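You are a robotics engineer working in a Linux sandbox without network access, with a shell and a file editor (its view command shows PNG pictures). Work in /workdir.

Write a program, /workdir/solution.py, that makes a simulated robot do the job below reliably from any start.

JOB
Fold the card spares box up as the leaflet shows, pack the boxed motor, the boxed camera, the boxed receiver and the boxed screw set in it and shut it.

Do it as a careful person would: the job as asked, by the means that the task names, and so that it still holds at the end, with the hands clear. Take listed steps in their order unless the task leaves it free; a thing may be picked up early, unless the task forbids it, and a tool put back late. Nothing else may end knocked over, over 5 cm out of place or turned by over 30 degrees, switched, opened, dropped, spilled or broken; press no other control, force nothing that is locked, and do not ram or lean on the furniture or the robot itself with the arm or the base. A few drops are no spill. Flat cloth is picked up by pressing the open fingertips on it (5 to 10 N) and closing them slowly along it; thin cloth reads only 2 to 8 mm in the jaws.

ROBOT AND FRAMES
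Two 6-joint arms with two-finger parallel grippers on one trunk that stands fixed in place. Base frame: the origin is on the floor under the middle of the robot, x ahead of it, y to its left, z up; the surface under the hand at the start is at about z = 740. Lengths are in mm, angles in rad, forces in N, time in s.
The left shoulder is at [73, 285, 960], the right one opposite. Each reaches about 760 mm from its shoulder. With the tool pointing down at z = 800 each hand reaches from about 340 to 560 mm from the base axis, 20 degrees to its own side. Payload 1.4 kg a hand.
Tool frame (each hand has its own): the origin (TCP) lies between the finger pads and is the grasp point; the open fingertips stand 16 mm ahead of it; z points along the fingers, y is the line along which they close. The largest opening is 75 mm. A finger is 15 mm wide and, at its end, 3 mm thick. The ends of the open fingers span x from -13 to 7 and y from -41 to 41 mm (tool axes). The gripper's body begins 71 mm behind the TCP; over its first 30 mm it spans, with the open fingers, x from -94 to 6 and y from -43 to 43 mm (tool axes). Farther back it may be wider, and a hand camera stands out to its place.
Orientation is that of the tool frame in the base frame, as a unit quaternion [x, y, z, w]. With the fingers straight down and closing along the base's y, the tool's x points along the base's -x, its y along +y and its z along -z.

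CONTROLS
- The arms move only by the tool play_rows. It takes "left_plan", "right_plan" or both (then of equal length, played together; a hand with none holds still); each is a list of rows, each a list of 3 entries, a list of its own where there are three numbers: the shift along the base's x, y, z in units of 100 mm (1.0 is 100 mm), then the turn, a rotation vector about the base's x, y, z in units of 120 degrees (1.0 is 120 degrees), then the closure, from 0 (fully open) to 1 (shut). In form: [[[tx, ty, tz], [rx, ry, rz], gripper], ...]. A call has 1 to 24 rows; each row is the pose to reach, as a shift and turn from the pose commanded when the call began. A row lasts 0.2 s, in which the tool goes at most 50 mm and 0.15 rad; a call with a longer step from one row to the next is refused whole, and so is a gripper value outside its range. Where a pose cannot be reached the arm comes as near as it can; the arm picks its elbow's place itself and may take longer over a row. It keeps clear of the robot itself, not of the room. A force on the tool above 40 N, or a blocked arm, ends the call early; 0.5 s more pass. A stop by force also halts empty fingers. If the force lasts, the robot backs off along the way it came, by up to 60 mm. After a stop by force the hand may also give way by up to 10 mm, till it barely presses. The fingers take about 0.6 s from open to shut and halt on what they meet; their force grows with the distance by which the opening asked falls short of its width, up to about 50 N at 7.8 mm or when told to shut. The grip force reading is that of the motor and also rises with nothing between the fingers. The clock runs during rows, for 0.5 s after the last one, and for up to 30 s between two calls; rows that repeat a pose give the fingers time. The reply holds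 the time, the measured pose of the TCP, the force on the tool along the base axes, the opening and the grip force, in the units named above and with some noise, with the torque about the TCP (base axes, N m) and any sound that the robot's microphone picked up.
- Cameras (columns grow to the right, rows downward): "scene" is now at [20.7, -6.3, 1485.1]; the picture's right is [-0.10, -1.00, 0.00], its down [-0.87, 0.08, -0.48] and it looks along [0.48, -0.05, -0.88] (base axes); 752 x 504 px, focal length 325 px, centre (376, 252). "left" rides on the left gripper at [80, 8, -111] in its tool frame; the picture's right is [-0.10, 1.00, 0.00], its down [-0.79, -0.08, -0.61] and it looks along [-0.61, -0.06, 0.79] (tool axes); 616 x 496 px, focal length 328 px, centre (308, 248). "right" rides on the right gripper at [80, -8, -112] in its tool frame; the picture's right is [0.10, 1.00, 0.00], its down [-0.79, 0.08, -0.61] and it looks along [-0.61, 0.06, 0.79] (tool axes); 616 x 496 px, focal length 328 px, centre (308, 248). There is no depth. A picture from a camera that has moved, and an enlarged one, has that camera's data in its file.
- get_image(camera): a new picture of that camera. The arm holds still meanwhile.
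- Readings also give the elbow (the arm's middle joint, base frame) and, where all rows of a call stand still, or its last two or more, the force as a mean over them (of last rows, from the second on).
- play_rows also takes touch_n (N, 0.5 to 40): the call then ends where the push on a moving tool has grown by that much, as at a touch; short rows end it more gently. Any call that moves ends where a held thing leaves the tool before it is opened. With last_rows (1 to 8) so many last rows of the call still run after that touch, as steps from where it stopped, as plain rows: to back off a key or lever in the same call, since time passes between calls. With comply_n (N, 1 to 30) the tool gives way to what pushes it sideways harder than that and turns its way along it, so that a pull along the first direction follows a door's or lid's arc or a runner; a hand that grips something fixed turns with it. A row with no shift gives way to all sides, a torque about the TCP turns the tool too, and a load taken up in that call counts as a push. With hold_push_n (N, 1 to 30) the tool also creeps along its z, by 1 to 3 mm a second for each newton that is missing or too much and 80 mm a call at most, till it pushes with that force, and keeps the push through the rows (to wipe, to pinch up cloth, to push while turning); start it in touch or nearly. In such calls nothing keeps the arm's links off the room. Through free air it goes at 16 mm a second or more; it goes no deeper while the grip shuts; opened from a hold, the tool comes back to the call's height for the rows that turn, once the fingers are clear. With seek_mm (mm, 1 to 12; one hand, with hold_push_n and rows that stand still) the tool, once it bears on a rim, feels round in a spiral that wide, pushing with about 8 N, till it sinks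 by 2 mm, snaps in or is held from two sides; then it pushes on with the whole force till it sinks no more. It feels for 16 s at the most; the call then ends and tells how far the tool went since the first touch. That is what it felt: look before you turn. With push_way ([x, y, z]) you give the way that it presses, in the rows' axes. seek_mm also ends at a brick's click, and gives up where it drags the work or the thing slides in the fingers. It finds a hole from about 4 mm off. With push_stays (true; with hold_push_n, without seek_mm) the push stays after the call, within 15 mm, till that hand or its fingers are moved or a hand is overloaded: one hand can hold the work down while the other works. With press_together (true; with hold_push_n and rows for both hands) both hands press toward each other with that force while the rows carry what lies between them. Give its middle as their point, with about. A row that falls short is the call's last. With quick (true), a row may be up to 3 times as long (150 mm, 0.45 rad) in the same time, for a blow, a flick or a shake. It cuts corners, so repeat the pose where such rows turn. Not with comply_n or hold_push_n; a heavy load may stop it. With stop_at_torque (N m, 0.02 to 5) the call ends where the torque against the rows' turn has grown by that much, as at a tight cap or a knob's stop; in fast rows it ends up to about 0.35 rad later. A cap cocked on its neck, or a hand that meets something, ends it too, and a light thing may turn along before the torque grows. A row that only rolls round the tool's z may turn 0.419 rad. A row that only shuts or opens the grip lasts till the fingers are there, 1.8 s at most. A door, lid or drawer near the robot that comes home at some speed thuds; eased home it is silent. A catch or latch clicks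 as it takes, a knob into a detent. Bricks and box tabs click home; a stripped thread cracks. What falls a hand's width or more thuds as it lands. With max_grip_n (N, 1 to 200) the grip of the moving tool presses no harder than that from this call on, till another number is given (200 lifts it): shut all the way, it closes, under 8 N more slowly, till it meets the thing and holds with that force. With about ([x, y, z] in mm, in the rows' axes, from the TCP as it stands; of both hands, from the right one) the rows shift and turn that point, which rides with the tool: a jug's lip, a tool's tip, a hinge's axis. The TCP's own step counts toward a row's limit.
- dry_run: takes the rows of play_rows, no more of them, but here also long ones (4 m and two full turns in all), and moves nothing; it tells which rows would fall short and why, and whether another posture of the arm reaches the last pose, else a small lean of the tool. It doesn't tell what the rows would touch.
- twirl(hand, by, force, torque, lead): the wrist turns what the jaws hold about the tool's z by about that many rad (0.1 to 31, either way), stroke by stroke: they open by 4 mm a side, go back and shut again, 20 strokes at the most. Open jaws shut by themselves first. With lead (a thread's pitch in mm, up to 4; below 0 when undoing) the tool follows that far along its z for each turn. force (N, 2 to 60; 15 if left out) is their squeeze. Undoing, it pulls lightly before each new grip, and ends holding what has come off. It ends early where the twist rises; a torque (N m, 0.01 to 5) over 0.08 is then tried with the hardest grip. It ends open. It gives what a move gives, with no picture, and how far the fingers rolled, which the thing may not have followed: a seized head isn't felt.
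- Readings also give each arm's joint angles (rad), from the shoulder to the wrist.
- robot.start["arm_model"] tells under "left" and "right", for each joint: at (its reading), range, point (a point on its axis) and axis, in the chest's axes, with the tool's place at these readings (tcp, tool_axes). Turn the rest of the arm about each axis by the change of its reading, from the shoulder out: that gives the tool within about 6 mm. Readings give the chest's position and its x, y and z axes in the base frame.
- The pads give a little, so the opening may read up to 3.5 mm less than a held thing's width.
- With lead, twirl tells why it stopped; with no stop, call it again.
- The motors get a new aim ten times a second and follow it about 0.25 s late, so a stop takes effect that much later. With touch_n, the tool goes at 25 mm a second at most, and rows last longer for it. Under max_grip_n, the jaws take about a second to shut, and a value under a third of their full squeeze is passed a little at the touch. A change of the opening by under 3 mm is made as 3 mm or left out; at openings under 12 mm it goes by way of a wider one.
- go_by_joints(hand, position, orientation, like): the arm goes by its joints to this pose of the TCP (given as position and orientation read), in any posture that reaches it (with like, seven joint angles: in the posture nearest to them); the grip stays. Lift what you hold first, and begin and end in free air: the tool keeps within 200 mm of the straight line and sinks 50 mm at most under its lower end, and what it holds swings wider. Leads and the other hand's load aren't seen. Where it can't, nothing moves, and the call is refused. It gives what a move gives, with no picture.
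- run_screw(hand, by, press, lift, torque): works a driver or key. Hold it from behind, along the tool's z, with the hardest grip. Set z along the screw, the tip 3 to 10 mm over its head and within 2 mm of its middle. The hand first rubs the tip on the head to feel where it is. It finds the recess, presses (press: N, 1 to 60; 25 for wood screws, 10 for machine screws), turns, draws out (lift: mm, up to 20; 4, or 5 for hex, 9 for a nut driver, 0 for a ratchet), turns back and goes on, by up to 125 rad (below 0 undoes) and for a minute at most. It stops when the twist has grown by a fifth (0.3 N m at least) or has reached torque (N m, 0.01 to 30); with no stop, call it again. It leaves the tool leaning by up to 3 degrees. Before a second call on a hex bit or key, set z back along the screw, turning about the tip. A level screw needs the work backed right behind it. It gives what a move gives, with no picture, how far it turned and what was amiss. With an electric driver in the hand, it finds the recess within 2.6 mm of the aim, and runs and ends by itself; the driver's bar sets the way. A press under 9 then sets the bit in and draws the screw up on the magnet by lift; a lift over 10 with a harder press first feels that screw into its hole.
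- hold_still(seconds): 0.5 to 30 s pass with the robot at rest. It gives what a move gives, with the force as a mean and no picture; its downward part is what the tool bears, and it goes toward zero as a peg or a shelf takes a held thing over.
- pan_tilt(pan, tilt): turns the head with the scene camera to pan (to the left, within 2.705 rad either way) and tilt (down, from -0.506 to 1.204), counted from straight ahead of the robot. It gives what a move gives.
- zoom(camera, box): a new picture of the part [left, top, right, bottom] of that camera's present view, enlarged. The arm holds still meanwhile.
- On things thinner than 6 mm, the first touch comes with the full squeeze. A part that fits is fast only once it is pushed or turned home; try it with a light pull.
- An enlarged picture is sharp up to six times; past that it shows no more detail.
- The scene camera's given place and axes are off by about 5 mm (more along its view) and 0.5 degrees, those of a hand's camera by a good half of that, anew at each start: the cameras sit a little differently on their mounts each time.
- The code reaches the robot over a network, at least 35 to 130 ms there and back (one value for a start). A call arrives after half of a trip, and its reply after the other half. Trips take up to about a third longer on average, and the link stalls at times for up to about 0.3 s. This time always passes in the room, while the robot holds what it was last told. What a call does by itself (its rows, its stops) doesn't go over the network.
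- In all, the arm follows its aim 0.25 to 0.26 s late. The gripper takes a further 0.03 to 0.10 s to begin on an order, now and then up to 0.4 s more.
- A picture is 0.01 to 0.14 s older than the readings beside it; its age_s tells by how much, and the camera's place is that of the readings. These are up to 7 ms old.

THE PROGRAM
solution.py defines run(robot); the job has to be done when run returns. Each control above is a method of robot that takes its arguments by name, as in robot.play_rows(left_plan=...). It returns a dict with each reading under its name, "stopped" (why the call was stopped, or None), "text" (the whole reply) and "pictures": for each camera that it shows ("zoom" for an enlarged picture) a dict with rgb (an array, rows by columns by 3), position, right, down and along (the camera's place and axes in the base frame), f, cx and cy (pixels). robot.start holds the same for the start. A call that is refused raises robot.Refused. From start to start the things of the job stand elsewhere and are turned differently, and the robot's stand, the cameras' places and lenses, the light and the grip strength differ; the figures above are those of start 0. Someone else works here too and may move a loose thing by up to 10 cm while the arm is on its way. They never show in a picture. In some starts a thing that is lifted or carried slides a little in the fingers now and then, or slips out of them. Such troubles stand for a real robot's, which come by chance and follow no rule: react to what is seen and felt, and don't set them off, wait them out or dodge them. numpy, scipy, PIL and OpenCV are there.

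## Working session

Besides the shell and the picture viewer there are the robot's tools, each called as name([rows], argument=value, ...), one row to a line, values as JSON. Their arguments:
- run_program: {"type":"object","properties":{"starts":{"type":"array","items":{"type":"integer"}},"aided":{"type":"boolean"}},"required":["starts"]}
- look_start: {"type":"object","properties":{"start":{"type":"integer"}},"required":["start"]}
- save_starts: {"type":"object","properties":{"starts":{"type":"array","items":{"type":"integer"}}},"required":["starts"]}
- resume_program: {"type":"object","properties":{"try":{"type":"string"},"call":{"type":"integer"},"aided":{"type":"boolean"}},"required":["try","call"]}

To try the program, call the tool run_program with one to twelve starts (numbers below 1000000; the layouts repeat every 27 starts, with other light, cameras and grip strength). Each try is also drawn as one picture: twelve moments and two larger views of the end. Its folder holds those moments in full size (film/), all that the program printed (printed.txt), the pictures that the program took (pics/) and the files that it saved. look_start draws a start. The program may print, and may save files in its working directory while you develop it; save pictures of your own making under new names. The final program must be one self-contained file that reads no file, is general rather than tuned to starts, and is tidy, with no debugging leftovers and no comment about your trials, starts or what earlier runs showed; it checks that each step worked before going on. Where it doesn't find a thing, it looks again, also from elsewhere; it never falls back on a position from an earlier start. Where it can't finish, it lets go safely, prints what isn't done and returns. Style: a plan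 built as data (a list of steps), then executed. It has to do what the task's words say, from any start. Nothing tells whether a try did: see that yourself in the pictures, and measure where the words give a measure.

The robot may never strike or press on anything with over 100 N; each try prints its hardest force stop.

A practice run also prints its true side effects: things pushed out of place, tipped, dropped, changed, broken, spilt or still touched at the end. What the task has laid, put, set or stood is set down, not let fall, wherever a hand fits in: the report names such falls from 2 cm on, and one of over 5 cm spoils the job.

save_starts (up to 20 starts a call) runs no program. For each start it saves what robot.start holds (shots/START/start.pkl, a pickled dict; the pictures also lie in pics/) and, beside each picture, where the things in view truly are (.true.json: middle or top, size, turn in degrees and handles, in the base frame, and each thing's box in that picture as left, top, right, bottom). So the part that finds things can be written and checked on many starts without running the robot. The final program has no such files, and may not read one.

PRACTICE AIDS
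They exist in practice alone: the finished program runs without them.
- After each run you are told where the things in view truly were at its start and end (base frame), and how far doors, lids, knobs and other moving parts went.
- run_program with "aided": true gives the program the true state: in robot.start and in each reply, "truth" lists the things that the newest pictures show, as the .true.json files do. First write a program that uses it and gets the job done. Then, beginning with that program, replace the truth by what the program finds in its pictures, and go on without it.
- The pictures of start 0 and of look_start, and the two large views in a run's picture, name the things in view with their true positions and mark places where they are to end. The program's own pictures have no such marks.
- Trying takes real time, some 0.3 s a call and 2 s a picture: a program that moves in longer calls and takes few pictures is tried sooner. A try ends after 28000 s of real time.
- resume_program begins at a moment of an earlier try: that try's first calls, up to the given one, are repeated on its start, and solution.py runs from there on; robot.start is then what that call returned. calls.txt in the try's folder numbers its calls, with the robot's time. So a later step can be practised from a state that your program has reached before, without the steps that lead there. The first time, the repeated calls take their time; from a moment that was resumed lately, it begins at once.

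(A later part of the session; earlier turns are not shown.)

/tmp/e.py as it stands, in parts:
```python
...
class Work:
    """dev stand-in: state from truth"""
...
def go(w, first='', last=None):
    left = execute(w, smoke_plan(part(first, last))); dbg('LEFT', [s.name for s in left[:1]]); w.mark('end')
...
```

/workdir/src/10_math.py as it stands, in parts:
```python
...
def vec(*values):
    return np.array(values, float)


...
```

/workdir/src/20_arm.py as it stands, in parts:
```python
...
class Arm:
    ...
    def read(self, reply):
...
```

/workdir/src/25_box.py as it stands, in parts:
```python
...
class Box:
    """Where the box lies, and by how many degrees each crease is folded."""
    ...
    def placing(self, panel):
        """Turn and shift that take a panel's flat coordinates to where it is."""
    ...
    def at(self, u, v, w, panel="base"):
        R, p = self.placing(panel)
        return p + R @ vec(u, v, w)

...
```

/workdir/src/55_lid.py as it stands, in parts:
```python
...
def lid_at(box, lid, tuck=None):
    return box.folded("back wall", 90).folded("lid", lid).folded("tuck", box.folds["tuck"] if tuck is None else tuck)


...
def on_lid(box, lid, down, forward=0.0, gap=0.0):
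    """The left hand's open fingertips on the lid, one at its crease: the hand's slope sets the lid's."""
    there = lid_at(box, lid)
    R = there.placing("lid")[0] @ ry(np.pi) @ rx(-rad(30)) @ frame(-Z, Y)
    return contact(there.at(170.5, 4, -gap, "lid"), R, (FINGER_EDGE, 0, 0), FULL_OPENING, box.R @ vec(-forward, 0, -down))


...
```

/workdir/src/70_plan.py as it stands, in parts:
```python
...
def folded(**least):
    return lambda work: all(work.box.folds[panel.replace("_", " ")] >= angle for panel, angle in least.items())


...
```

```bash
cd /workdir && cat src/30_vision.py src/40_calib.py; for f in dev/x.py dev/p.py dev/e3.py dev/go dev/b.sh dev/dbg.py dev/off.py dev/ds.py; do echo "#### $f"; cat $f; done
```

```text
# ---------------------------------------------------------------- seeing the flat blank

HALF_OUTLINE = [
    (303, 76.3), (265.5, 87.6), (265.5, 93.2), (259, 93.2), (245, 129.8), (169.3, 129.8), (152, 120.8),
    (139, 111), (130, 100), (128, 93.2), (122.7, 93.2), (122.7, 97.2), (73.3, 97.2), (73.3, 100.2),
    (126.2, 100.2), (126.2, 130.3), (106.5, 140.3), (73.3, 140.3), (73.3, 142.1), (-73.3, 142.1),
    (-73.3, 140.3), (-112.5, 140.3), (-132.7, 130.3), (-132.7, 100.2), (-73.3, 100.2), (-73.3, 98.3),
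    (-123, 98.3), (-123, 94.4), (-172.4, 91.4), (-172.4, 71), (-175.4, 69.5), (-175.4, 37.5), (-172.4, 36)]
OUTLINE = np.array(HALF_OUTLINE + [(u, -v) for u, v in HALF_OUTLINE[::-1]])


class Camera:
    """A picture with the pinhole that took it; the columns of R are right, down and along."""

    def __init__(self, rgb, p, R, f, centre):
        self.rgb, self.p, self.R, self.f, self.centre = rgb, p, R, f, centre

    @classmethod
    def of(cls, picture):
        axes = np.column_stack([picture["right"], picture["down"], picture["along"]])
        return cls(np.asarray(picture["rgb"]), np.array(picture["position"], float), expm(logm(axes)),
                   float(picture["f"]), vec(picture["cx"], picture["cy"]))

    def placed(self, p, R):
        return Camera(self.rgb, p, R, self.f, self.centre)

    def nudged(self, x):
        return self.placed(self.p + x[3:], expm(x[:3]) @ self.R)

    def project(self, points):
        local = (points - self.p) @ self.R
        return self.centre + self.f * local[..., :2] / np.maximum(local[..., 2:], 1.0)

    def plan_view(self, image, corner, size, scale, z):
        """The image as seen from above on the level z; rows run along x, columns along y."""
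        x, y = np.meshgrid(*(c + np.arange(0, s, scale) for c, s in zip(corner, size)), indexing="ij")
        pixels = self.project(np.stack([x, y, np.full(x.shape, z)], -1)).astype(np.float32) - 0.5
        return cv2.remap(image, pixels[..., 0], pixels[..., 1], cv2.INTER_LINEAR, borderMode=cv2.BORDER_REPLICATE)

    def blocked(self):
        """Where the picture shows the black hands, with a margin."""
        value = cv2.blur(self.rgb.max(2), (3, 3))
        dark = (value < 0.36 * np.percentile(value, 97)).astype(np.uint8)
        return cv2.dilate(cv2.morphologyEx(dark, cv2.MORPH_OPEN, np.ones((7, 7))), np.ones((9, 9)))


def sample(image, pixels, order=1, outside=0.0):
    return map_coordinates(image, [pixels[..., 1] - 0.5, pixels[..., 0] - 0.5], order=order, cval=outside)


def outline_points(middle, angle):
    """Points along the flat blank's rim, their outward normals, and which of them face a slit."""
    points, normals = [], []
    for a, b in zip(OUTLINE, np.roll(OUTLINE, -1, 0)):
        length = norm(b - a)
        along = (b - a) / length
        for t in np.linspace(1.5, length - 1.5, int(length / 3) if length > 8 else 0):
            points.append([*(a + t * along), CARD])
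            normals.append([along[1], -along[0], 0])
    points, normals = np.array(points), np.array(normals)
    slit = (np.abs(np.abs(points[:, 1]) - 99) < 2.5) & (np.abs(normals[:, 1]) > 0.99)
    return points @ rz(angle).T + vec(*middle, TABLE), normals @ rz(angle).T, slit


def image_normals(camera, points, tangents, outward):
    pixels = camera.project(points)
    t = camera.project(points + tangents) - pixels
    n = np.stack([t[:, 1], -t[:, 0]], 1) / np.maximum(np.linalg.norm(t, axis=1), 1e-9)[:, None]
    return pixels, n * np.sign(np.sum(n * (camera.project(points + outward) - pixels), 1))[:, None]


def find_edges(image, blocked, pixels, normals, reach, least):
    """Offset along each normal to the steepest fall in brightness, and whether there is one."""
    steps = np.arange(-reach, reach + 0.1, 0.5)
    spots = pixels[:, None] + normals[:, None] * steps[None, :, None]
    fall = -np.gradient(sample(image, spots), axis=1) * (1 - sample(blocked, spots, 0, 1))
    fall[:, [0, -1]] = 0
    row, best = np.arange(len(pixels)), np.clip(fall.argmax(1), 1, len(steps) - 2)
    a, b, c = fall[row, best - 1], fall[row, best], fall[row, best + 1]
    offset = steps[best] + 0.25 * np.clip((a - c) / (a - 2 * b + c - 1e-9), -2, 2)
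    return offset, (b > least) & (a > 0) & (c > 0)


def robust_step(jacobian, offsets, prior, wide, narrow):
    """Least squares that gives outliers less and less say; also the information matrix."""
    x = np.zeros(jacobian.shape[1])
    for scale in np.geomspace(wide, narrow, 8):
        weight = (1 + ((offsets - jacobian @ x) / scale) ** 2) ** -1.5
        information = jacobian.T @ (jacobian * weight[:, None]) + prior
        x = np.linalg.solve(information, jacobian.T @ (weight * offsets))
    return x, information


def log_blue(camera, blur):
    return cv2.GaussianBlur(np.log(camera.rgb[..., 2].astype(np.float32) + 15), (0, 0), blur)


def search_blank(camera):
    """Rough middle and heading of the flat blank in a picture of the scene camera."""
    scale, corner, half = 3.0, vec(-120, -560), 112
    view = camera.plan_view(log_blue(camera, 1.0), corner, (1110, 1350), scale, TABLE + CARD)
    view = np.clip(view, np.percentile(view, 99) - 0.75, None)
    best = (-np.inf, None, None)
    for angle in rad(np.arange(-60, 61, 2.5)):
        inside = np.zeros((2 * half + 1, 2 * half + 1), np.float32)
        polygon = OUTLINE @ rz(angle)[:2, :2].T / scale + half
        cv2.fillPoly(inside, [np.round(polygon[:, ::-1]).astype(np.int32)], 1)
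        template = inside - cv2.GaussianBlur(inside, (0, 0), 4)
        _, score, _, (col, row) = cv2.minMaxLoc(cv2.matchTemplate(view, template, cv2.TM_CCORR))
        if score > best[0]:
            best = (score, corner + scale * vec(row + half, col + half), angle)
    return best[1:]


def search_camera(camera, pivot, middle, angle):
    """Rough pose of a hand camera that may be turned by some degrees about the fingertips."""
    points, normals, slit = outline_points(middle, angle)
    points, normals = points[~slit][::3], normals[~slit][::3]
    image, blocked = log_blue(camera, 1.5), camera.blocked()
    random = np.random.default_rng(0)
    mean, spread = np.zeros(6), np.diag(np.r_[rad([4.5, 4.5, 3]), 8, 8, 6] ** 2)

    def candidate(x):
        return camera.placed(pivot + expm(x[:3]) @ (camera.p - pivot) + x[3:], expm(x[:3]) @ camera.R)

    for gap in (14, 10, 7, 5, 3.5):
        pairs = np.array([points - gap * normals, points + gap * normals])
        tried = random.multivariate_normal(mean, spread, 1200)
        pixels = np.array([candidate(x).project(pairs) for x in tried])
        value, seen = sample(image, pixels, 0), sample(blocked, pixels, 0, 1).max(1) == 0
        score = np.sum(seen * (np.clip(value[:, 0] - value[:, 1], 0, 0.35) - 0.1), 1)
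        elite = tried[np.argsort(-score)[:40]]
        mean, spread = elite.mean(0), 1.5 * np.cov(elite.T)
    return candidate(mean)


def fit_camera(camera, middle, angle, reaches=(14, 9, 6, 4, 3, 3)):
    """Camera pose that lays the blank's rim on its edges, its covariance and the count of hits."""
    points, normals, slit = outline_points(middle, angle)
    tangents, blocked = np.cross(Z, normals), camera.blocked()
    coarse = log_blue(camera, 2.0)
    fine = cv2.GaussianBlur(camera.rgb[..., 2].astype(np.float32), (0, 0), 0.7)
    probes = np.diag([1e-4] * 3 + [1e-2] * 3)
    for reach in reaches:
        pixels, n = image_normals(camera, points, tangents, normals)
        if reach > 6:
            offsets, found = find_edges(coarse, blocked, pixels, n, reach, 0.015)
            found &= ~slit
        else:
            offsets, found = find_edges(fine, blocked, pixels, n, reach, 4.0)
        jacobian = np.stack([np.sum((camera.nudged(d).project(points) - pixels) * n, 1) / d.sum() for d in probes], 1)
        x, information = robust_step(jacobian[found], offsets[found], np.diag([1.0] * 3 + [1e-3] * 3),
                                     reach / 2, max(reach / 15, 0.4))
        camera = camera.nudged(x)
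    hits = int(np.sum(np.abs(offsets - jacobian @ x)[found] < 0.6))
    return camera, np.linalg.inv(information), hits


# ---------------------------------------------------------------- finding the blank, calibrating the arms

# Wrist pitch, swing and roll (degrees) of the views from which a hand looks at the blank.
CALIBRATION_VIEWS = [(85, 0, 0), (75, 25, 60), (55, -15, 100), (95, -25, 45), (60, 0, 0), (95, 25, -45),
                     (55, 15, -100), (75, -25, -60), (90, 0, -90), (70, 20, 0), (90, 0, 90), (70, -20, 0)]


def rest_pose(hand):
    return vec(300, 345 * SIDE[hand], 985), ry(rad(-12)) @ DOWN, 0.0


def park(rig, hands=HANDS):
    rig.travel({hand: rest_pose(hand) for hand in hands})


def blank_corners(middle, angle, margin=25):
    grown = OUTLINE + margin * np.sign(OUTLINE)
    return np.c_[grown, np.zeros(len(grown))] @ rz(angle).T + vec(*middle, TABLE)


def find_blank(rig):
    """Middle and heading of the flat blank; levels the scene camera on it."""
    wide = rig.overview([(x, y, TABLE) for x in (120, 820) for y in (-250, 500)])
    middle, angle = search_blank(wide)
    close = rig.overview(blank_corners(middle, angle))
    fitted, _, hits = fit_camera(close, middle, angle)
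    if hits < 250:
        return None
    rig.scene = rig.scene.placed(fitted.p, fitted.R)
    return middle, angle


def viewpoint(arm, target, pitch, swing, roll):
    """A pose with these wrist angles from which the hand camera sees target, or None."""
    toward = unit((target - arm.base) * vec(1, 1, 0))
    R = rz(np.arctan2(toward[1], toward[0])) @ ry(rad(pitch)) @ rz(rad(swing)) @ rx(rad(roll)) @ TOOL_AT_ZERO
    sight = R @ arm.mount[1] @ unit([0, -0.22, 1])
    offset = R @ (arm.mount[0] - TCP_TO_TIP)
    if sight[2] > -0.35:
        return None
    tip = target - sight * (105 + offset[2]) / -sight[2] - offset
    for retreat in range(0, 200, 15):
        if slack(arm.joints(tip - retreat * toward, R)) > 0.15:
            return tip - retreat * toward, R, 0.0
    return None


def fit_arm(arm, views):
    """Adapt the arm's errors to views of (joint readings, camera pose, covariance); their misfits."""
    whiteners = []
    for q, p, _, covariance in views:
        _, _, points, axes = chain(arm.hand, q)
        play = np.c_[axes, np.cross(axes, p - points)].T * rad([0.1, 0.04, 0.05, 0.1, 0.1, 0.1])
        floor = np.diag(np.r_[rad([0.05] * 3), 0.2, 0.2, 0.2] ** 2)
        whiteners.append(np.linalg.inv(np.linalg.cholesky(covariance + play @ play.T + floor)))

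    def misfits(x):
        rows = []
        for (q, p, R, _), whitener in zip(views, whiteners):
            lens_p, lens_R = arm.lens(q, arm.ERROR_MEAN + x * arm.ERROR_SPREAD)
            rows.append(whitener @ np.r_[logm(lens_R @ R.T), lens_p - p])
        return np.array(rows)

    x = (arm.error - arm.ERROR_MEAN) / arm.ERROR_SPREAD
    x = least_squares(lambda x: np.r_[misfits(x).ravel(), x], x, loss="soft_l1", f_scale=2.0, max_nfev=15).x
    arm.error = arm.ERROR_MEAN + x * arm.ERROR_SPREAD
    return np.sqrt(np.mean(misfits(x) ** 2, 1))


def calibrate(rig, hand, middle, angle):
    """Look at the flat blank from several sides to learn where the fingertips truly are."""
    arm, views = rig.arm[hand], []
    target = vec(*middle, TABLE) + rz(angle) @ vec(10, 0, 0)
    for angles in CALIBRATION_VIEWS:
        pose = viewpoint(arm, target, *angles)
        if pose is None:
            continue
        rig.travel({hand: pose})
        camera = rig.look(hand)
        if len(views) < 2:
            camera = search_camera(camera, arm.pose()[0], middle, angle)
        camera, covariance, hits = fit_camera(camera, middle, angle)

        if hits > 110 and np.sqrt(covariance.diagonal()[3:].max()) < 3:
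            views.append((arm.q, camera.p, camera.R, covariance))
            misfit = fit_arm(arm, views)
            if len(views) >= 8:
                break
    park(rig, [hand])
    if len(views) < 5 or np.median(misfit) > 2.5:
        raise Failed("the %s hand's camera could not be set against the blank" % hand)
    dbg(hand, "misfit", misfit)


#### dev/x.py
SMOKE = False; SEE = True
def truth_pose(T, n):
    b = T['card spares box']; hd = rad(b['yaw'] + 90)
    for k in ('front wall', 'back wall'):
        if k in T and T[k]['n'] == n:
            a = T[k]['axis']; h = np.arctan2(a[1], a[0]) + np.pi / 2; h += np.pi * np.round((hd - h) / np.pi); hd = (hd + 2 * h) / 3; break
    return vec(*b['centre'][:2]), hd
def tname(k): return k.replace('lid wing', 'wing').replace('lid flap', 'tuck').replace('lid tuck', 'tuck')
class Work:
    """dev stand-in: state from truth"""
    def __init__(s, rig, st):
        s.rig = rig; s.hands = HANDS; s.grasp = None; s.turn = 0.; s.pivot = vec(364, 94); s.side = -70.; s.tray = vec(339, -173); s.done = set(); s.step = ''
        if st:
            s.box = Box(st['middle'], st['angle'], st.get('folds'), st.get('pitch', 0.)); s.off = st.get('off')
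            for k in ('grasp', 'turn', 'pivot', 'side', 'tray'):
                if k in st: setattr(s, k, st[k])
    def place(s, name):
        return places(s.tray, s.side)[name]
    def mine(s, p): return s.pivot + s.off + rz(s.turn)[:2, :2] @ (vec(*p[:2]) - s.pivot)
    def survey(s):
        park(s.rig); middle, angle = find_blank(s.rig); s.box = Box(middle, angle)
        s.pivot, hd = truth_pose(SPY.T, SPY.n); s.off = middle - s.pivot; s.turn = angle - hd
        t = SPY.T['order tray']; s.tray = s.mine(t['centre']); a = rad(t['yaw'] + 90); s.side = s.tray[1] + 100 * (abs(np.cos(a)) + abs(np.sin(a)))
        dbg('blank', middle, float(deg(angle)), 'off', s.off, float(deg(s.turn)), 'tray', s.tray, s.side)
    def mark(s, tag):
        s.step = tag; mark(s.rig, tag, middle=s.box.middle, angle=s.box.heading, folds=s.box.folds, pitch=s.box.pitch, off=s.off, grasp=s.grasp, turn=s.turn, pivot=s.pivot, side=s.side, tray=s.tray)
    def loc(s, h):
        p, R = s.rig.arm[h].pose(); b = s.box; z = b.R.T @ R[:, 2]
        return '%s %s l%.0f,%.0f o%.1f F%s' % (h[0].upper(), np.round(b.R.T @ (p - b.at(0, 0, 0))).astype(int), deg(np.arctan2(-z[0], -z[2])), deg(np.arctan2(-z[1], -z[2])), s.rig.arm[h].width, np.round(b.R.T @ s.rig.arm[h].force).astype(int))
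    def shot(s, tag):
        SPY.expected = s.box; SPY.tag = tag; SPY.step = s.step
        return s.rig.overview([s.box.at(*uv, 0, k) + d for k in PANELS for uv in PANELS[k][3] for d in (vec(30, 30, 0), vec(-30, -30, 0))])
    def tell(s, tag):
        SPY.show(tag); _OUT[-1] += ' | ' + ' '.join(s.loc(h) for h in s.hands if s.rig.arm[h].pose()[0][2] < 960)
    def see(s, tag=''):
        if SEE and not SMOKE: s.shot(tag); s.tell('  ' + tag)
    def look(s, held=False):
        s.shot('held' if held else 'look')
        if SMOKE: return
        T = SPY.T; n0 = SPY.n; b = T['card spares box']; m, hd = truth_pose(T, SPY.n); hd += s.turn
        def fresh(): return {tname(k): t['now'] for k, t in T.items() if 'now' in t and t['n'] >= n0}
        for panel in ('lid', 'front wall', 'right side', 'tuck', 'right wing', 'left wing', 'right back ear', 'right front ear'):
            if panel not in fresh():
                m0, out, _, _ = s.box.crease(panel); SPY.tag = 'peek'; s.rig.overview([m0 + 20 * out + d for d in (20 * X, -20 * X)])
        pitch = deg(np.arcsin(np.clip((b['centre'][2] - 741.3) / 78, -1, 1))); pitch = max(pitch, 0) if b['tilt'] > 1 and held else 0
        s.box = Box(s.mine(m) + 78 * (1 - np.cos(rad(pitch))) * vec(np.cos(hd), np.sin(hd)), hd, {**s.box.folds, **fresh()}, pitch)
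        for t in T.values():
            if t['n'] >= n0: t['n'] = SPY.n
        SPY.cams[n0 - SPY.n - 1]['truth'] = (s.box.middle, s.box.heading, s.box.folds, s.box.pitch, set(fresh()))
        s.tell('LOOK')
    def find_part(s, name):
        SPY.tag = 'tray'; s.rig.overview([vec(*s.tray, 744) + d for d in (110 * X, -110 * X, 110 * Y, -110 * Y)])
        t = SPY.T[name]; s.done.add(name)
        return vec(*s.mine(t['centre']), 744), rad(t['yaw'] + 90) + s.turn
    def is_packed(s, name):
        if SMOKE or name not in s.done: return name in s.done
        SPY.tag = 'inside'; s.rig.overview([s.box.at(u, v, 0) for u in (-70, 70) for v in (-90, 90)])
        p = s.box.R.T @ (vec(*s.mine(SPY.T[name]['centre']), SPY.T[name]['centre'][2]) - s.box.at(0, 0, 0)); dbg('   ', name, p, SPY.T[name]['tilt'])
        return abs(p[0]) < 60 and abs(p[1]) < 80 and p[2] < 25
#### dev/p.py
def begin_work(rig):
    w = Work(rig, None); w.survey()
    if not SMOKE:
        for h in HANDS: calibrate(rig, h, w.box.middle, w.box.heading)
    w.look()
    return w
def part(first='', last=None):
    names = [s.name for s in PLAN]; a = [i for i, n in enumerate(names) if first in n][0]; b = [i for i, n in enumerate(names) if last in n][0] if last else 99
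    return PLAN[a:b + 1]
def smoke_plan(plan):
    """in the smoke test every step runs once"""
    def once():
        seen = []
        return lambda w: bool(seen) or seen.append(1)
    return [s._replace(done=once()) for s in plan] if SMOKE else plan
def go(w, first='', last=None):
    left = execute(w, smoke_plan(part(first, last))); dbg('LEFT', [s.name for s in left[:1]]); w.mark('end')
#### dev/e3.py
def experiment(rig, st):
    go(begin_work(rig))
#### dev/go
#!/bin/bash
# go EXP [RUN TAG]: build with helpers and smoke test (LAY="0 2 10" for layouts)
cd /workdir; cat dev/x.py dev/p.py $1 > /tmp/e.py; dev/b.sh /tmp/e.py $2 "$3" && python3 dev/smoke.py $LAY
#### dev/b.sh
#!/bin/bash
# b.sh EXP.py [RUN TAG]
cd /workdir
{ cat src/*.py dev/dbg.py
if [ -n "$2" ]; then python3 -c "
import pickle,zlib,base64,glob,sys
r=sorted(glob.glob('runs/$2*'))[-1]
s=pickle.load(open(r+'/log.pkl','rb'))['states']['$3']
print('STATE = %r'%base64.b64encode(zlib.compress(pickle.dumps(s))).decode()); print('resume',r[5:],s['n'],file=sys.stderr)"
else echo "STATE = None"; fi
cat $1; } > solution.py
python3 -c "import solution"
#### dev/dbg.py
# ---- dev only
import pickle, base64, zlib, time, traceback
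np.set_printoptions(suppress=True, precision=1, linewidth=200)
_OUT = []; ONLY = []
def dbg(*a):
    _OUT.append(' '.join('%.2f' % x if isinstance(x, float) else str(x) for x in a))
class Spy:
    """wraps robot: logs calls, keeps truth"""
    def __init__(s, robot, n0=0):
        s._r = robot; s.start = robot.start; s.Refused = robot.Refused; s.n = n0; s.log = []; s.T = {}; s.cams = []; s.states = {}
        s._truth(robot.start)
    def _truth(s, r):
        t = r.get('truth') or []
        for a in (t['things'] if isinstance(t, dict) else t): s.T[a['name'].replace('card spares box ', '')] = dict(a, n=s.n)
    def __getattr__(s, name):
        f = getattr(s._r, name)
        def call(**kw):
            r = f(**kw); s.n += 1; s._truth(r)
            extra = [l for l in r['text'].split('\n') if l and not l.startswith(('t:', 'left_', 'right_', 'chest', 'head', 'left joints', 'right joints', 'stops so far'))]
            if extra and name not in ('get_image', 'zoom'): dbg('  #', s.n, ' | '.join(extra)[:260])
            s.log.append(dict({k: v for k, v in r.items() if k not in ('pictures', 'text')}, n=s.n, name=name))
            return r
        return call
    def show(s, tag=''):
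        b = s.T.get('card spares box')
        if not b: return
        ab = {'inner wall': 'in', 'wall top': 'top', 'front wall': 'F', 'back wall': 'B', 'left side': 'L', 'right side': 'R', 'lid': 'lid'}
        dbg(s.n, tag, '| box', '%d,%d,%d %d %d' % (*b['centre'], b['yaw'], b['tilt']), '' if b['n'] == s.n else '(old)', ' '.join(('%s=%.1f' if ONLY else '%s=%.0f') % (ab.get(k) or ''.join(w[0] for w in k.split()), t['now']) for k, t in sorted(s.T.items()) if 'now' in t and t['n'] == s.n and abs(t['now']) > .5 and (not ONLY or any(o in k for o in ONLY))))
def _wrap(name):
    f = getattr(Rig, name)
    def g(self, *a, **k):
        c = f(self, *a, **k)
        SPY.cams.append(dict(n=SPY.n, p=c.p, R=c.R, f=c.f, centre=c.centre, T={k: dict(t) for k, t in SPY.T.items()}, kind=a[0] if name == 'look' else 'scene', tag=SPY.__dict__.get('tag', ''), step=SPY.__dict__.get('step', ''), expected=(lambda b: b and (b.middle, b.heading, b.folds, b.pitch))(SPY.__dict__.get('expected')), q={h: self.arm[h].q for h in HANDS}, width={h: self.arm[h].width for h in HANDS}, error={h: self.arm[h].error for h in HANDS}, goal={h: self.arm[h].goal for h in HANDS}, force={h: self.arm[h].force for h in HANDS}))
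        return c
    setattr(Rig, name, g)
_wrap('look'); _wrap('overview')
def mark(rig, tag, **extra):
    SPY.states[tag] = dict(n=SPY.n, arms={h: pickle.loads(pickle.dumps(rig.arm[h].__dict__)) for h in HANDS}, scene=(rig.scene.p, rig.scene.R, rig.scene.f, rig.scene.centre), extra=pickle.loads(pickle.dumps(extra)))
    dbg('MARK', tag, 'call', SPY.n)
def begin(robot):
    global SPY
    if STATE is None:
        SPY = Spy(robot); return Rig(SPY), None
    st = pickle.loads(zlib.decompress(base64.b64decode(STATE)))
    SPY = Spy(robot, st['n']); rig = Rig.__new__(Rig); rig.robot = SPY; rig.heard = []; rig.arm = {}
    for h in HANDS:
        rig.arm[h] = Arm.__new__(Arm); rig.arm[h].__dict__.update(dict(dict(strained=st['arms'][h]['goal'], push=NO_PUSH, astray=True), **st['arms'][h]))
    rig.scene = Camera(np.zeros((504, 752, 3), np.uint8), *st['scene'])
    return rig, st['extra']
def run(robot):
    rig, st = begin(robot)
    try: experiment(rig, st)
    except Exception: dbg(traceback.format_exc()[-700:]); print('EXC')
    try: SPY.tag = 'end'; rig.overview([(x, y, TABLE) for x in (120, 820) for y in (-250, 500)])
    except Exception: pass
    pickle.dump(dict(log=SPY.log, cams=SPY.cams, states=SPY.states), open('log.pkl', 'wb'))
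    open('out.txt', 'w').write('\n'.join(l for l in _OUT if l) + '\n')
#### dev/off.py
"""offline helpers"""
import glob, numpy as np
np.set_printoptions(suppress=True, precision=1, linewidth=200)
src=''.join(open(f).read() for f in sorted(glob.glob('/workdir/src/*.py')))
def dbg(*a): pass
exec(src)
def sl(h,tip,R):
    q=inverse(h,tip-R@TCP_TO_TIP,R); m=np.minimum(q-JOINT_LOW,JOINT_HIGH-q); return deg(m.min()), int(m.argmin())
import sys as _s, types as _t
_m=_t.ModuleType('solution'); _m.__dict__.update(globals()); _s.modules['solution']=_m; S=_m
_src=open('/workdir/dev/smoke.py').read(); exec(_src[_src.index('def spheres'):_src.index('import glob')])
def ik(h,pose):
    p=pose[0]-pose[1]@TCP_TO_TIP; q=inverse(h,p,pose[1]); s=deg(slack(q))
    return q,(s if norm(chain(h,q)[0]-p)<1 else -10-norm(chain(h,q)[0]-p)/3)
def margins(poses):
    """poses: {hand: pose} -> (slack deg, hands mm, plate mm, table mm)"""
    B={};s=99;pl=99;tb=99
    for h,p in poses.items():
        q,m=ik(h,p); s=min(s,m); c=B[h]=spheres(h,q,p[2] if len(p)>2 else 0)
        pl=min(pl,(np.hypot(np.maximum(c[:,0]-147,0),np.maximum(c[:,2]-893,0))-c[:,3]).min()); tb=min(tb,(c[30:,2]-c[30:,3]).min()-740)
    d=199
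    if len(B)==2:
        a,b=B['left'],B['right']; d=(np.linalg.norm(a[:,None,:3]-b[None,:,:3],axis=2)-a[:,None,3]-b[None,:,3]).min()
    return np.array([s,d,pl,tb])
def worst(L): return np.min([margins(p) for p in L],0)
def merit(m): return min(m[0],(m[1]-15)*.7,m[2]*.8,m[3])
#### dev/ds.py
"""datasets: pictures with logged camera, truth and joints"""
import pickle, glob, json, os
from PIL import Image
exec(open('/workdir/dev/off.py').read())
def load(run):
    d = run if os.path.isdir(run) else [p for p in ('/workdir/keep/054/' + run, '/workdir/keep/' + run, '/workdir/runs/' + run) if os.path.isdir(p)][0]
    L = pickle.load(open(d + '/log.pkl', 'rb')); fs = [f for f in sorted(glob.glob(d + '/pics/*.png'), key=lambda f: int(os.path.basename(f).split('_')[0])) if '/000_' not in f]
    fs = fs[-len(L['cams']):]
    for c, f in zip(L['cams'], fs): c['file'] = f
    return L
def cam(c): return Camera(np.asarray(Image.open(c['file']).convert('RGB')), c['p'], c['R'], c['f'], c['centre'])
def arm_of(c, h):
    a = Arm.__new__(Arm); a.hand = h; a.base = vec(60, 300 * SIDE[h], 900); a.error = c['error'][h]; a.q = a.strained = c['q'][h]; return a
def true_spheres(c, h):
    a = arm_of(c, h); s = spheres(h, a.q + a.offsets(a.q, a.error), c['width'][h]); s[:, :3] = a.base + (s[:, :3] - a.base) @ expm(a.error[6:9]).T + a.error[9:12]; return s
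def sheet(ims, cols, w, name='m'):
    h = int(w * min(i.shape[0] / i.shape[1] for i in ims)); W = Image.new('RGB', (w * cols, h * ((len(ims) + cols - 1) // cols)))
    for k, i in enumerate(ims):
        s = min(w / i.shape[1], h / i.shape[0]); W.paste(Image.fromarray(np.ascontiguousarray(i)).resize((int(i.shape[1] * s), int(i.shape[0] * s)), Image.LANCZOS), (k % cols * w, k // cols * h))
    W.save('/workdir/pics/%s.png' % name)
```

```bash
cd /workdir && cat dev/smoke.py; echo; echo "#### scan"; cat dev/scan.py; echo "### oo"; cat dev/oo
```

```text
"""kinematic smoke test of solution.py: exceptions, joint limits, hand-hand / plate clearances"""
import sys, os, pickle, json, numpy as np
sys.path.insert(0, '/workdir'); os.chdir('/tmp')
import solution as S
def spheres(h, q, o):
    p, R, pts, _ = S.chain(h, q); L = []
    for z in (0, 15, 30, 45, 60, 72, 85):
        for x in np.linspace(np.interp(z, (0, 54, 72), (-6, -57, -94)), 6, 2 + z // 15):
            for k in (-1, 1): L.append((x, k * min(45, o / 2 + 3 + .12 * z + .0016 * z * z), -z, 0))
    L += [(x, y, z, 0) for x in (-94, -68, -42, -16, 10) for y in (-45, -22, 0, 22, 45) for z in (-87, -110)]
    L += [(-44, 0, z, 29) for z in (-125, -150)] + [(85, 8 * S.SIDE[h], -131, 17), (20, 0, -135, 6), (50, 0, -131, 6)]
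    L = np.array(L, float); W = np.c_[p + (L[:, :3] + [0, 0, 16]) @ R.T, L[:, 3]]
    return np.r_[W, links(h, q)]
def links(h, q):
    p, R, pts, ax = S.chain(h, q); sh, el, fa, wr = pts[1:5]; f = S.unit(fa - el)
    R2 = np.column_stack([f, ax[1], np.cross(f, ax[1])]) @ S.ry(np.arctan2(60, 245))
    L = [(wr, 42), (wr + 64 * S.SIDE[h] * ax[4], 42), (fa, 46)] + [(el + R2 @ S.vec(x, 0, 60), r) for x, r in ((180, 36), (120, 36), (65, 40), (10, 45))] + [(sh + t * (el - sh), r) for t, r in ((1, 56), (.75, 52), (.5, 42))]
    return np.array([[*a, r] for a, r in L])
def real(a, q, o):
    c = spheres(a.hand, q + a.offsets(q, a.error), o); c[:, :3] = a.base + (c[:, :3] - a.base) @ S.expm(a.error[6:9]).T + a.error[9:12]; return c
ERRORS = pickle.load(open('/workdir/dev/errors.pkl', 'rb'))
INIT = S.Arm.__init__
def errors(lay):
    key = int(os.environ.get('ERR', lay if lay in ERRORS else 0))
    def init(a, hand, start): INIT(a, hand, start); a.error = ERRORS[key][hand].copy() if key in ERRORS else a.error
    S.Arm.__init__ = init
import glob
def truth(i):
    T = {}
    for f in glob.glob('/workdir/shots/%d/pics/*.true.json' % i):
        for a in json.load(open(f))['things']: T[a['name']] = a
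    return T
def boxdist(c, lo, hi):
    d = np.maximum(np.array(lo) - c[:, :3], c[:, :3] - np.array(hi)); return (np.linalg.norm(np.maximum(d, 0), axis=1) + np.minimum(d.max(1), 0) - c[:, 3]).min()
ROOM = json.load(open('/workdir/dev/room.json')) if os.path.exists('/workdir/dev/room.json') else {}
class Fake:
    class Refused(Exception): pass
    def __init__(s, lay):
        s.start = pickle.load(open('/workdir/shots/%d/start.pkl' % lay, 'rb')); s.n = 0; s.rows = 0; s.warn = {}; s.lay = lay
        s.T = truth(lay); s.start['truth'] = list(s.T.values()); s.tray = S.vec(*s.T['order tray']['centre'][:2]); s.room = dict(tub=list(s.tray + (95, 610)), leaf=max(695, s.tray[0] + 365), edge=s.tray[0] - 170)
        st = pickle.loads(S.zlib.decompress(S.base64.b64decode(S.STATE))) if S.STATE else None
        s.aim = {h: st['arms'][h]['aim'] if st else S.Arm(h, s.start).aim for h in S.HANDS}; s.w = {h: 0. for h in S.HANDS}; s.n = st['n'] if st else 0
        if st: s.tray = st['extra'].get('tray', S.vec(339, -173)); s.room = dict(s.room, tub=list(s.tray + (95, 610)))
        s.q = {h: S.inverse(h, *s.aim[h]) for h in S.HANDS}
        errors(lay); s.arms = {h: S.Arm(h, s.start) for h in S.HANDS}
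        if st:
            for h in S.HANDS: s.arms[h].error = st['arms'][h]['error']
    def reply(s):
        r = dict(stopped=None, text='', pictures={}, t=0., heard='click')
        for h in S.HANDS:
            q = s.q[h]; r.update({h + '_joint angles': np.insert(q, 2, 0), h + '_position': S.chain(h, q)[0], h + '_width': max(2, s.w[h]), h + '_force': [0, 0, 0], h + '_torque': [0, 0, 0], h + '_finger_force': 0})
        return r
    def note(s, key, value, info=''):
        f = sys._getframe(); names = []
        while f:
            if f.f_code.co_filename.endswith('solution.py') and f.f_code.co_name not in ('call', 'send', 'move', 'travel', 'run', 'experiment', 'early', 'late', 'execute', 'go'):
                names.append(f.f_code.co_name + ''.join(':' + str(f.f_locals[k]) for k in ('panel', 'place') if k in f.f_locals and f.f_code.co_name.startswith(('fold', 'raise_lid'))))
            f = f.f_back
        key = (key, names[-1])
        if key not in s.warn or value < s.warn[key][0]: s.warn[key] = (value, s.n, info)
    def packing(s):
        f = sys._getframe()
        while f:
            if f.f_code.co_name in ('pack', 'shut_lid', 'tuck_in', 'lower_lid'): return True
            f = f.f_back
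    def check(s, q, tag):
        B = {h: spheres(h, q[h], s.w[h]) if tag else real(s.arms[h], q[h], s.w[h]) for h in S.HANDS}; a, b = B['left'], B['right']
        D = np.linalg.norm(a[:, None, :3] - b[None, :, :3], axis=2) - a[:, None, 3] - b[None, :, 3]; d = D.min()
        nm = lambda i: ['upper', 'elbow', 'elbow', 'fa4', 'fa3', 'fa2', 'fa1', 'pitchlink', 'motor', 'wrist', 'stalk', 'stalk', 'cam', 'cyl', 'cyl'][len(a) - 1 - i] if len(a) - 1 - i < 15 else 'body' if len(a) - 1 - i < 65 else 'finger'
        if d < 16: s.note('hands' + tag, d, '/'.join(map(nm, np.unravel_index(D.argmin(), D.shape))))
        for h in S.HANDS:
            c = B[h][:-3]; d = np.hypot(np.maximum(c[:, 0] - 147, 0), np.maximum(c[:, 2] - 893, 0)) - c[:, 3] - 14 * (c[:, 3] > 0) - 4 * (c[:, 3] == 0)
            if d.min() < 6 and tag: s.note('plate ' + h + tag, d.min(), nm(int(d.argmin())))
            if tag: continue
            d = boxdist(c, (*s.room['tub'], 0), (900, 900, 830))
            if d < 20: s.note('tub ' + h, d, nm(int(np.argmin([boxdist(c[i:i + 1], (*s.room['tub'], 0), (900, 900, 830)) for i in range(len(c))]))))
            d = s.room['leaf'] - (c[:, 0] + c[:, 3] - .25 * (c[:, 2] - 740)).max()
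            if d < 15: s.note('leaf ' + h, d)
            d = (c[30:, 2] - c[30:, 3]).min() - 740
            if d < 3: s.note('table ' + h, d)
            if not s.packing():
                d = min(boxdist(c, (*(S.vec(*t['centre'][:2]) - 30), 0), (*(S.vec(*t['centre'][:2]) + 30), 2 * t['centre'][2] - 744)) for k, t in s.T.items() if k.startswith('boxed'))
                if d < 8: s.note('parts ' + h, d)
    def send(s, rows):
        for i in range(len(next(iter(rows.values())))):
            for h in rows:
                q = s.q[h] = rows[h][i][0]; s.w[h] = rows[h][i][1]; m = np.minimum(q - S.JOINT_LOW, S.JOINT_HIGH - q)
                if m.min() < .04: s.note('limit %s j%d' % (h, m.argmin()), S.deg(m.min()), np.round(S.chain(h, q)[0]))
            if i % 2 == 0: s.check(s.q, '')
    def play_rows(s, **k):
        n = max(len(k.get(h + '_plan', [])) for h in S.HANDS); s.rows += n; start = dict(s.aim)
        for i in range(n):
            for h in S.HANDS:
                if h + '_plan' in k:
                    t, r, _ = k[h + '_plan'][i]; s.aim[h] = (start[h][0] + 100 * np.array(t), S.expm(np.array(r) * S.rad(120)) @ start[h][1])
            if i % 3 == 2 or i == n - 1: s.check({h: S.inverse(h, *s.aim[h]) for h in S.HANDS}, ' aim')
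        s.n += 1; return s.reply()
    def hold_still(s, **k): s.n += 1; s.rows += 5 * k['seconds']; return s.reply()
    def go_by_joints(s, **k): s.n += 1; return s.reply()
    def pan_tilt(s, **k): return s.reply()
    def get_image(s, camera): s.n += 1; return dict(text='', pictures={camera: s.start['pictures'][camera]})
    def zoom(s, camera, box): s.n += 1; return dict(text='', pictures={'zoom': s.start['pictures'][camera]})
def one(lay):
    os.makedirs('/tmp/s%d' % lay, exist_ok=True); os.chdir('/tmp/s%d' % lay); S._OUT.clear()
    f = Fake(lay); S.SMOKE = f
    def spy(rig, rows, **o): f.send(rows); return SEND(rig, rows, **o)
    S.Rig.send = spy; b = f.T['card spares box']; S.find_blank = lambda rig: (S.vec(*b['centre'][:2]), S.rad(b['yaw'] + 90))
    S.check_grip = lambda *a: None; S.Spy.show = lambda *a: None; S.truth_pose = lambda T, n: S.find_blank(None)
    S.run(f); t = open('out.txt').read()
    return f.warn, t[t.index('Traceback') if 'Traceback' in t else -700:] if 'Error' in t or 'Failed' in t else '', f.n, f.rows
SEND = S.Rig.send
if __name__ == '__main__':
    lays = [int(a) for a in sys.argv[1:]] or [1]; W = {}
    for lay, (warn, err, n, rows) in zip(lays, multiprocessing.Pool(2).map(one, lays, 1)):
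        for k, v in warn.items(): W.setdefault(k, []).append((lay, *v))
        if err: print(lay, err[-600:])
    for (k, where), L in W.items(): L.sort(key=lambda l: l[1]); print(k, where, ' '.join('%d:%.0f' % l[:2] for l in L[:6]), '(%d)' % len(L), L[0][3])
    print('smoke done', n, 'calls', rows, 'rows')

#### scan
"""step-level clearance scan. scan(steps, layouts, variants) ; variant = function(S, work) that patches things"""
import sys, copy, pickle, multiprocessing, itertools, numpy as np
sys.path.insert(0, '/workdir/dev')
import smoke as K
S = K.S; S.check_grip = lambda *a: None; S.Spy.show = lambda *a: None; S.dbg = lambda *a: None
NEED = dict(hands=12, plate=6, tub=18, leaf=15, parts=10, limit=4, table=2)
FOLDS = {}
def before(name):
    f = dict.fromkeys(S.PANELS, 0.)
    for n, d in (('left side up', {'left side': 85, 'right side': 18}), ('right side up', {'right side': 85}), ('left front ear', {'left front ear': 72}), ('left back ear in', {'left back ear': 72}), ('right front ear', {'right front ear': 72}), ('right back ear in', {'right back ear': 72}),
                 ('raise the front', {'front wall': 50, 'wall top': 3}), ('upright', {}), ('roll', {'front wall': 90, 'wall top': 80, 'inner wall': 100, 'left side': 88, 'right side': 88}), ('firm the left', {}), ('firm the right', {}), ('raise the back', {'back wall': 44, 'lid': 5}), ('tuck in', {'back wall': 6, 'lid': 3, 'tuck': 56}),
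                 ('right wing', {'right wing': 88}), ('left wing', {'left wing': 88}), ('stand', {'back wall': 44, 'lid': 12})):
        if n in name: return f
        f.update(d)
    return f
class Fake(K.Fake):
    def note(s, key, value, info=''):
        k = key.split()[0]; v = value - NEED[k] + (8 if 'aim' in key else 0)
        if v < s.worst[0]: s.worst = (v, key + ('/' + info if isinstance(info, str) and info else ''))
def trial(job):
    name, lay, start, place, patch = job
    f = Fake(lay); f.worst = (0, ''); S.SMOKE = f
    def spy(rig, rows, **o): f.send(rows); return K.SEND(rig, rows, **o)
    S.Rig.send = spy; S.SPY = S.Spy(f); rig = S.Rig(S.SPY); w = S.Work(rig, None); w.shot = lambda *a: None
    t = f.T['order tray']; w.tray = f.tray; a = S.rad(t['yaw'] + 90); w.side = w.tray[1] + 100 * (abs(np.cos(a)) + abs(np.sin(a))); w.pivot = w.off = np.zeros(2)
    old = w.place
    def pl(n):
        if n in place:
            x, y, hd = place[n](w) if callable(place[n]) else eval(place[n], dict(np=np, side=w.side, tx=w.tray[0], ty=w.tray[1], b=lambda x, y, t: (x, y, S.deg(np.arctan2(y - 300, x - 60)) + t)))
            return S.vec(x, y), S.rad(hd)
        return old(n)
    w.place = pl; S.park(rig); f.worst = (0, '')
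    for nm in name.split('+'):
        step = [s for s in S.PLAN if nm in s.name][0]; w.box = S.Box(*pl(start), before(step.name))
        args = eval(patch, dict(a=step.arguments)) if patch else step.arguments
        step.action(w, *args); S.park(rig)
    return f.worst
def scan(name, lays, start, places=({},), patches=('',), top=8):
    V = list(itertools.product(places, patches))
    R = multiprocessing.Pool(2).map(trial, [(name, l, start, p, q) for p, q in V for l in lays], 2); n = len(lays)
    rows = sorted(((min(r[0] for r in R[i * n:i * n + n]), sum(r[0] for r in R[i * n:i * n + n]), i) for i in range(len(V))), reverse=True)
    print('==', name)
    for m, _, i in rows[:top]: print('%.0f' % m, list(V[i][0].values()), V[i][1], ' '.join('%d:%.0f %s' % (l, *r) for l, r in zip(lays, R[i * n:i * n + n]) if r[0] < 0))
def grid(name, xs, ys, hs, bearing=False): return [{name: ('b(%s,%s,%s)' if bearing else '(%s,%s,%s)') % v} for v in itertools.product(xs, ys, hs)]
### oo
#!/bin/bash
# oo RUN [from-pattern] : compact out.txt
cd /workdir; d=$(ls -d runs/$1* | tail -1)
sed -n "/${2:-.}/,\$p" $d/out.txt | sed 's/^MARK/M/; s/| box/|/; s/ call [0-9]*$//; s/approached as far as the arm can: //' | python3 -c "
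import sys,re
last={}
for l in sys.stdin:
    l=l.rstrip()
    def f(m):
        k,v=m.group(1),float(m.group(2)); o=last.get(k)
        if o is not None and abs(o-v)<2.5: return ''
        last[k]=v; return m.group(0)
    print(re.sub(r' +',' ',re.sub(r'\b([A-Za-z]+)=(-?[\d.]+) ?',f,l))[:${3:-200}])"
```

```bash
cd /workdir && sed -i "s/_src.index('import glob')/_src.index('def real')/" dev/off.py && cat > /tmp/c.py <<'E'
exec(open('/workdir/dev/off.py').read())
box=Box((365,90),0.).folded('tuck',56)
for lid in (66,68,83,91):
    p,R,o,f=on_lid(box,lid,11); b=lid_at(box,lid); Rl,pl=b.placing('lid')
    print(lid,'z',np.round(R[:,2],2),'x',np.round(R[:,0],2),'y',np.round(R[:,1],2))
    for y in (-39,39):
        t=p+R@vec(6,y,0); print('   tip box',t-box.at(0,0,0),'lid',Rl.T@(t-pl))
E
python3 /tmp/c.py
```

```text
66 z [-0.3 -0.5 -0.8] x [-0.2  0.9 -0.5] y [ 0.9  0.  -0.4]
   tip box [-2.2  4.  84.4] lid [209.5   4.   -0. ]
   tip box [69.1  4.  52.6] lid [131.5   4.   -0. ]
68 z [-0.3 -0.5 -0.8] x [-0.2  0.9 -0.5] y [ 0.9  0.  -0.4]
   tip box [-3.4  4.  81.6] lid [209.5   4.   -0. ]
   tip box [68.9  4.  52.4] lid [131.5   4.   -0. ]
83 z [-0.1 -0.5 -0.9] x [-0.1  0.9 -0.5] y [ 1.   0.  -0.1]
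   tip box [-9.5  4.  59.8] lid [209.5   4.   -0. ]
   tip box [67.9  4.  50.3] lid [131.5   4.   -0. ]
91 z [ 0.  -0.5 -0.9] x [ 0.   0.9 -0.5] y [1. 0. 0.]
   tip box [-10.3   4.   47.7] lid [209.5   4.   -0. ]
   tip box [67.7  4.  49. ] lid [131.5   4.   -0. ]
```

```bash
cd /workdir && cat > dev/e4.py <<'E'
def experiment(rig, st):
    go(Work(rig, st), 'shut')
E
time LAY="10" dev/go dev/e4.py 055_start10 'shut the lid 0'; dev/oo 055_start10 'pack the boxed camera' | head -30; cat dev/m.py | head -30
```

```text
hands aim shut_lid 10:2 (1) finger/finger
smoke done 622 calls 363 rows
M pack the boxed camera 0
585 LOOK | 347,166,741 -105 0 B=42 F=89 in=98 lbe=91 lfe=90 llw=89 L=90 rfe=90 top=81 |
 boxed camera [-21.7 -34. 17. ] 0
M shut the lid 0
597 LOOK | 380,170,741 -84 0 in=101 rbe=90 R=90 | R [-72 -64 41] l-0,-58 o8.7 F[-3 -1 4]
603 120 | 378,171,742 -83 0 lid=28 lf=56 rlw=88 | L [ 23 49 152] l1,40 o0.0 F[5 1 0] R [-73 -65 41] l1,-58 o8.7 F[-2 -1 8]
606 free | 376,169,741 -81 0 | L [ 22 50 152] l1,40 o0.0 F[4 1 1] R [ -75 -104 107] l3,-57 o23.5 F[-2 0 -1]
610 LOOK | 322,148,741 -63 0 B=90 lid=19 | L [ 56 46 117] l14,31 o0.0 F[ 4 0 -1] R [-49 -78 105] l-26,-55 o23.5 F[ 0 2 -2]
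M low
613 thumb | 320,147,741 -62 0 lid=25 | L [ 56 46 116] l13,31 o0.0 F[ 4 0 -1] R [ 3 -20 183] l-24,-41 o0.0 F[5 1 2]
617 alone | 320,147,741 -62 0 lid=71 | L [75 3 97] l1,18 o0.0 F[-3 1 0] R [-75 -22 89] l-25,-40 o0.0 F[ 1 -2 3]
619 backed | 320,147,741 -62 0 | L [74 7 49] l1,17 o0.0 F[2 0 8] R [-74 -21 88] l-25,-40 o0.0 F[-2 0 1]
621 69 82 [ 4.3 0. -1.7] | 320,147,741 -62 0 lf=65 | L [72 6 49] l1,17 o0.0 F[ 4 0 10] R [-74 -24 82] l-25,-40 o0.0 F[-8 0 3]
 miss [1.1 3.8 1. ]
623 69 95 [ 7.2 1. -3.1] | 305,141,741 -62 0 lid=66 lf=56 | L [57 8 49] l5,18 o0.0 F[4 1 9] R [-31 -26 103] l-35,-42 o0.0 F[-3 0 1]
 miss [-37.1 6.1 -22.3]
625 70 102 [ 7.1 1.5 -3.5] | 305,141,741 -62 0 | L [57 8 49] l5,18 o0.0 F[ 5 -1 10] R [-33 -25 97] l-34,-42 o0.0 F[-3 -1 1]
 miss [-33.5 3.8 -20.2]
627 70 102 [ 5.6 1.8 -3.6] | 305,141,741 -62 0 | L [58 8 49] l4,18 o0.0 F[-1 1 7] R [-42 -20 91] l-32,-42 o0.0 F[1 0 2]
 miss [-24.2 -0.3 -14.7]
629 75 103 [ 4.5 1.6 -2.7] | 305,141,741 -62 0 lid=72 | L [58 9 49] l4,17 o0.0 F[ 1 -2 5] R [-43 -17 83] l-32,-44 o0.0 F[0 0 2]
 miss [-24.3 -4.6 -18.6]
631 79 101 [ 2.8 1.4 -2.3] | 305,141,741 -62 0 lid=82 | L [58 9 48] l4,17 o0.0 F[ 1 -2 6] R [-53 -15 66] l-30,-43 o0.0 F[1 0 3]
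 miss [-15.7 -6.3 -12.2]
633 82 99 [ 1.2 0.8 -1.6] | 305,141,741 -62 0 lf=47 | L [58 10 48] l4,17 o0.0 F[ 0 -1 6] R [-57 -14 62] l-29,-43 o0.0 F[ 1 -1 5]
 miss [-12.8 -7.2 -14.9]
635 off | 305,141,741 -62 0 lid=85 | L [58 10 47] l4,17 o0.0 F[-1 0 16] R [-72 -14 63] l-29,-43 o0.0 F[4 1 0]
638 home | 305,141,741 -62 0 lid=89 lf=14 | L [59 10 47] l4,17 o0.0 F[ 0 1 17] R [-53 -26 54] l-15,-30 o0.0 F[-2 -1 10]
646 LOOK | 305,141,741 -62 0 B=51 lid=54 lf=33 |
M shut the lid 1
#!/usr/bin/env python3
"""montage: m.py RUN cols width names..."""
import sys, glob
from PIL import Image, ImageDraw
run=sorted(glob.glob('/workdir/runs/%s*'%('' if sys.argv[1]=='last' else sys.argv[1])),key=lambda p:int(p.split('/')[-1].split('_')[0]))[-1]
cols=int(sys.argv[2]); w=int(sys.argv[3]); fs=[]
for n in sys.argv[4:] or ['*']:
    if n.startswith('f'): fs+=sorted(glob.glob(run+'/film/%s*.png'%n[1:]))
    elif '-' in n and n[0].isdigit():
        a,b=map(int,n.split('-')); fs+=[f for f in sorted(glob.glob(run+'/pics/*.png')) if a<=int(f.split('/')[-1].split('_')[0])<=b]
    elif n.isdigit(): fs+=sorted(glob.glob(run+'/pics/%03d_*.png'%int(n)))
    elif n.startswith('/'): fs+=sorted(glob.glob(run+n))
    else: fs+=[f for f in sorted(glob.glob(run+'/pics/*%s*.png'%n)) if '/000_' not in f]
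ims=[Image.open(f).convert('RGB') for f in fs]
h=int(w*min(i.height/i.width for i in ims))
W=Image.new('RGB',(w*cols,h*((len(ims)+cols-1)//cols)))
for k,(f,i) in enumerate(zip(fs,ims)):
    s=min(w/i.width,h/i.height); i=i.resize((int(i.width*s),int(i.height*s)),Image.LANCZOS)
    d=ImageDraw.Draw(i); t=f.split('/')[-1][:-4]; d.rectangle([0,0,6*len(t)+4,12],fill='black'); d.text((2,0),t,fill='yellow')
    W.paste(i,((k%cols)*w,(k//cols)*h))
W.save('/workdir/pics/m.png'); print(run,len(ims),W.size)resume 055_start10 586

real	0m2.172s
user	0m2.425s
sys	0m0.225s
```

```bash
cd /workdir && mkdir -p /tmp/bg && cp solution.py /tmp/bg/
```

```text
(no output)
```

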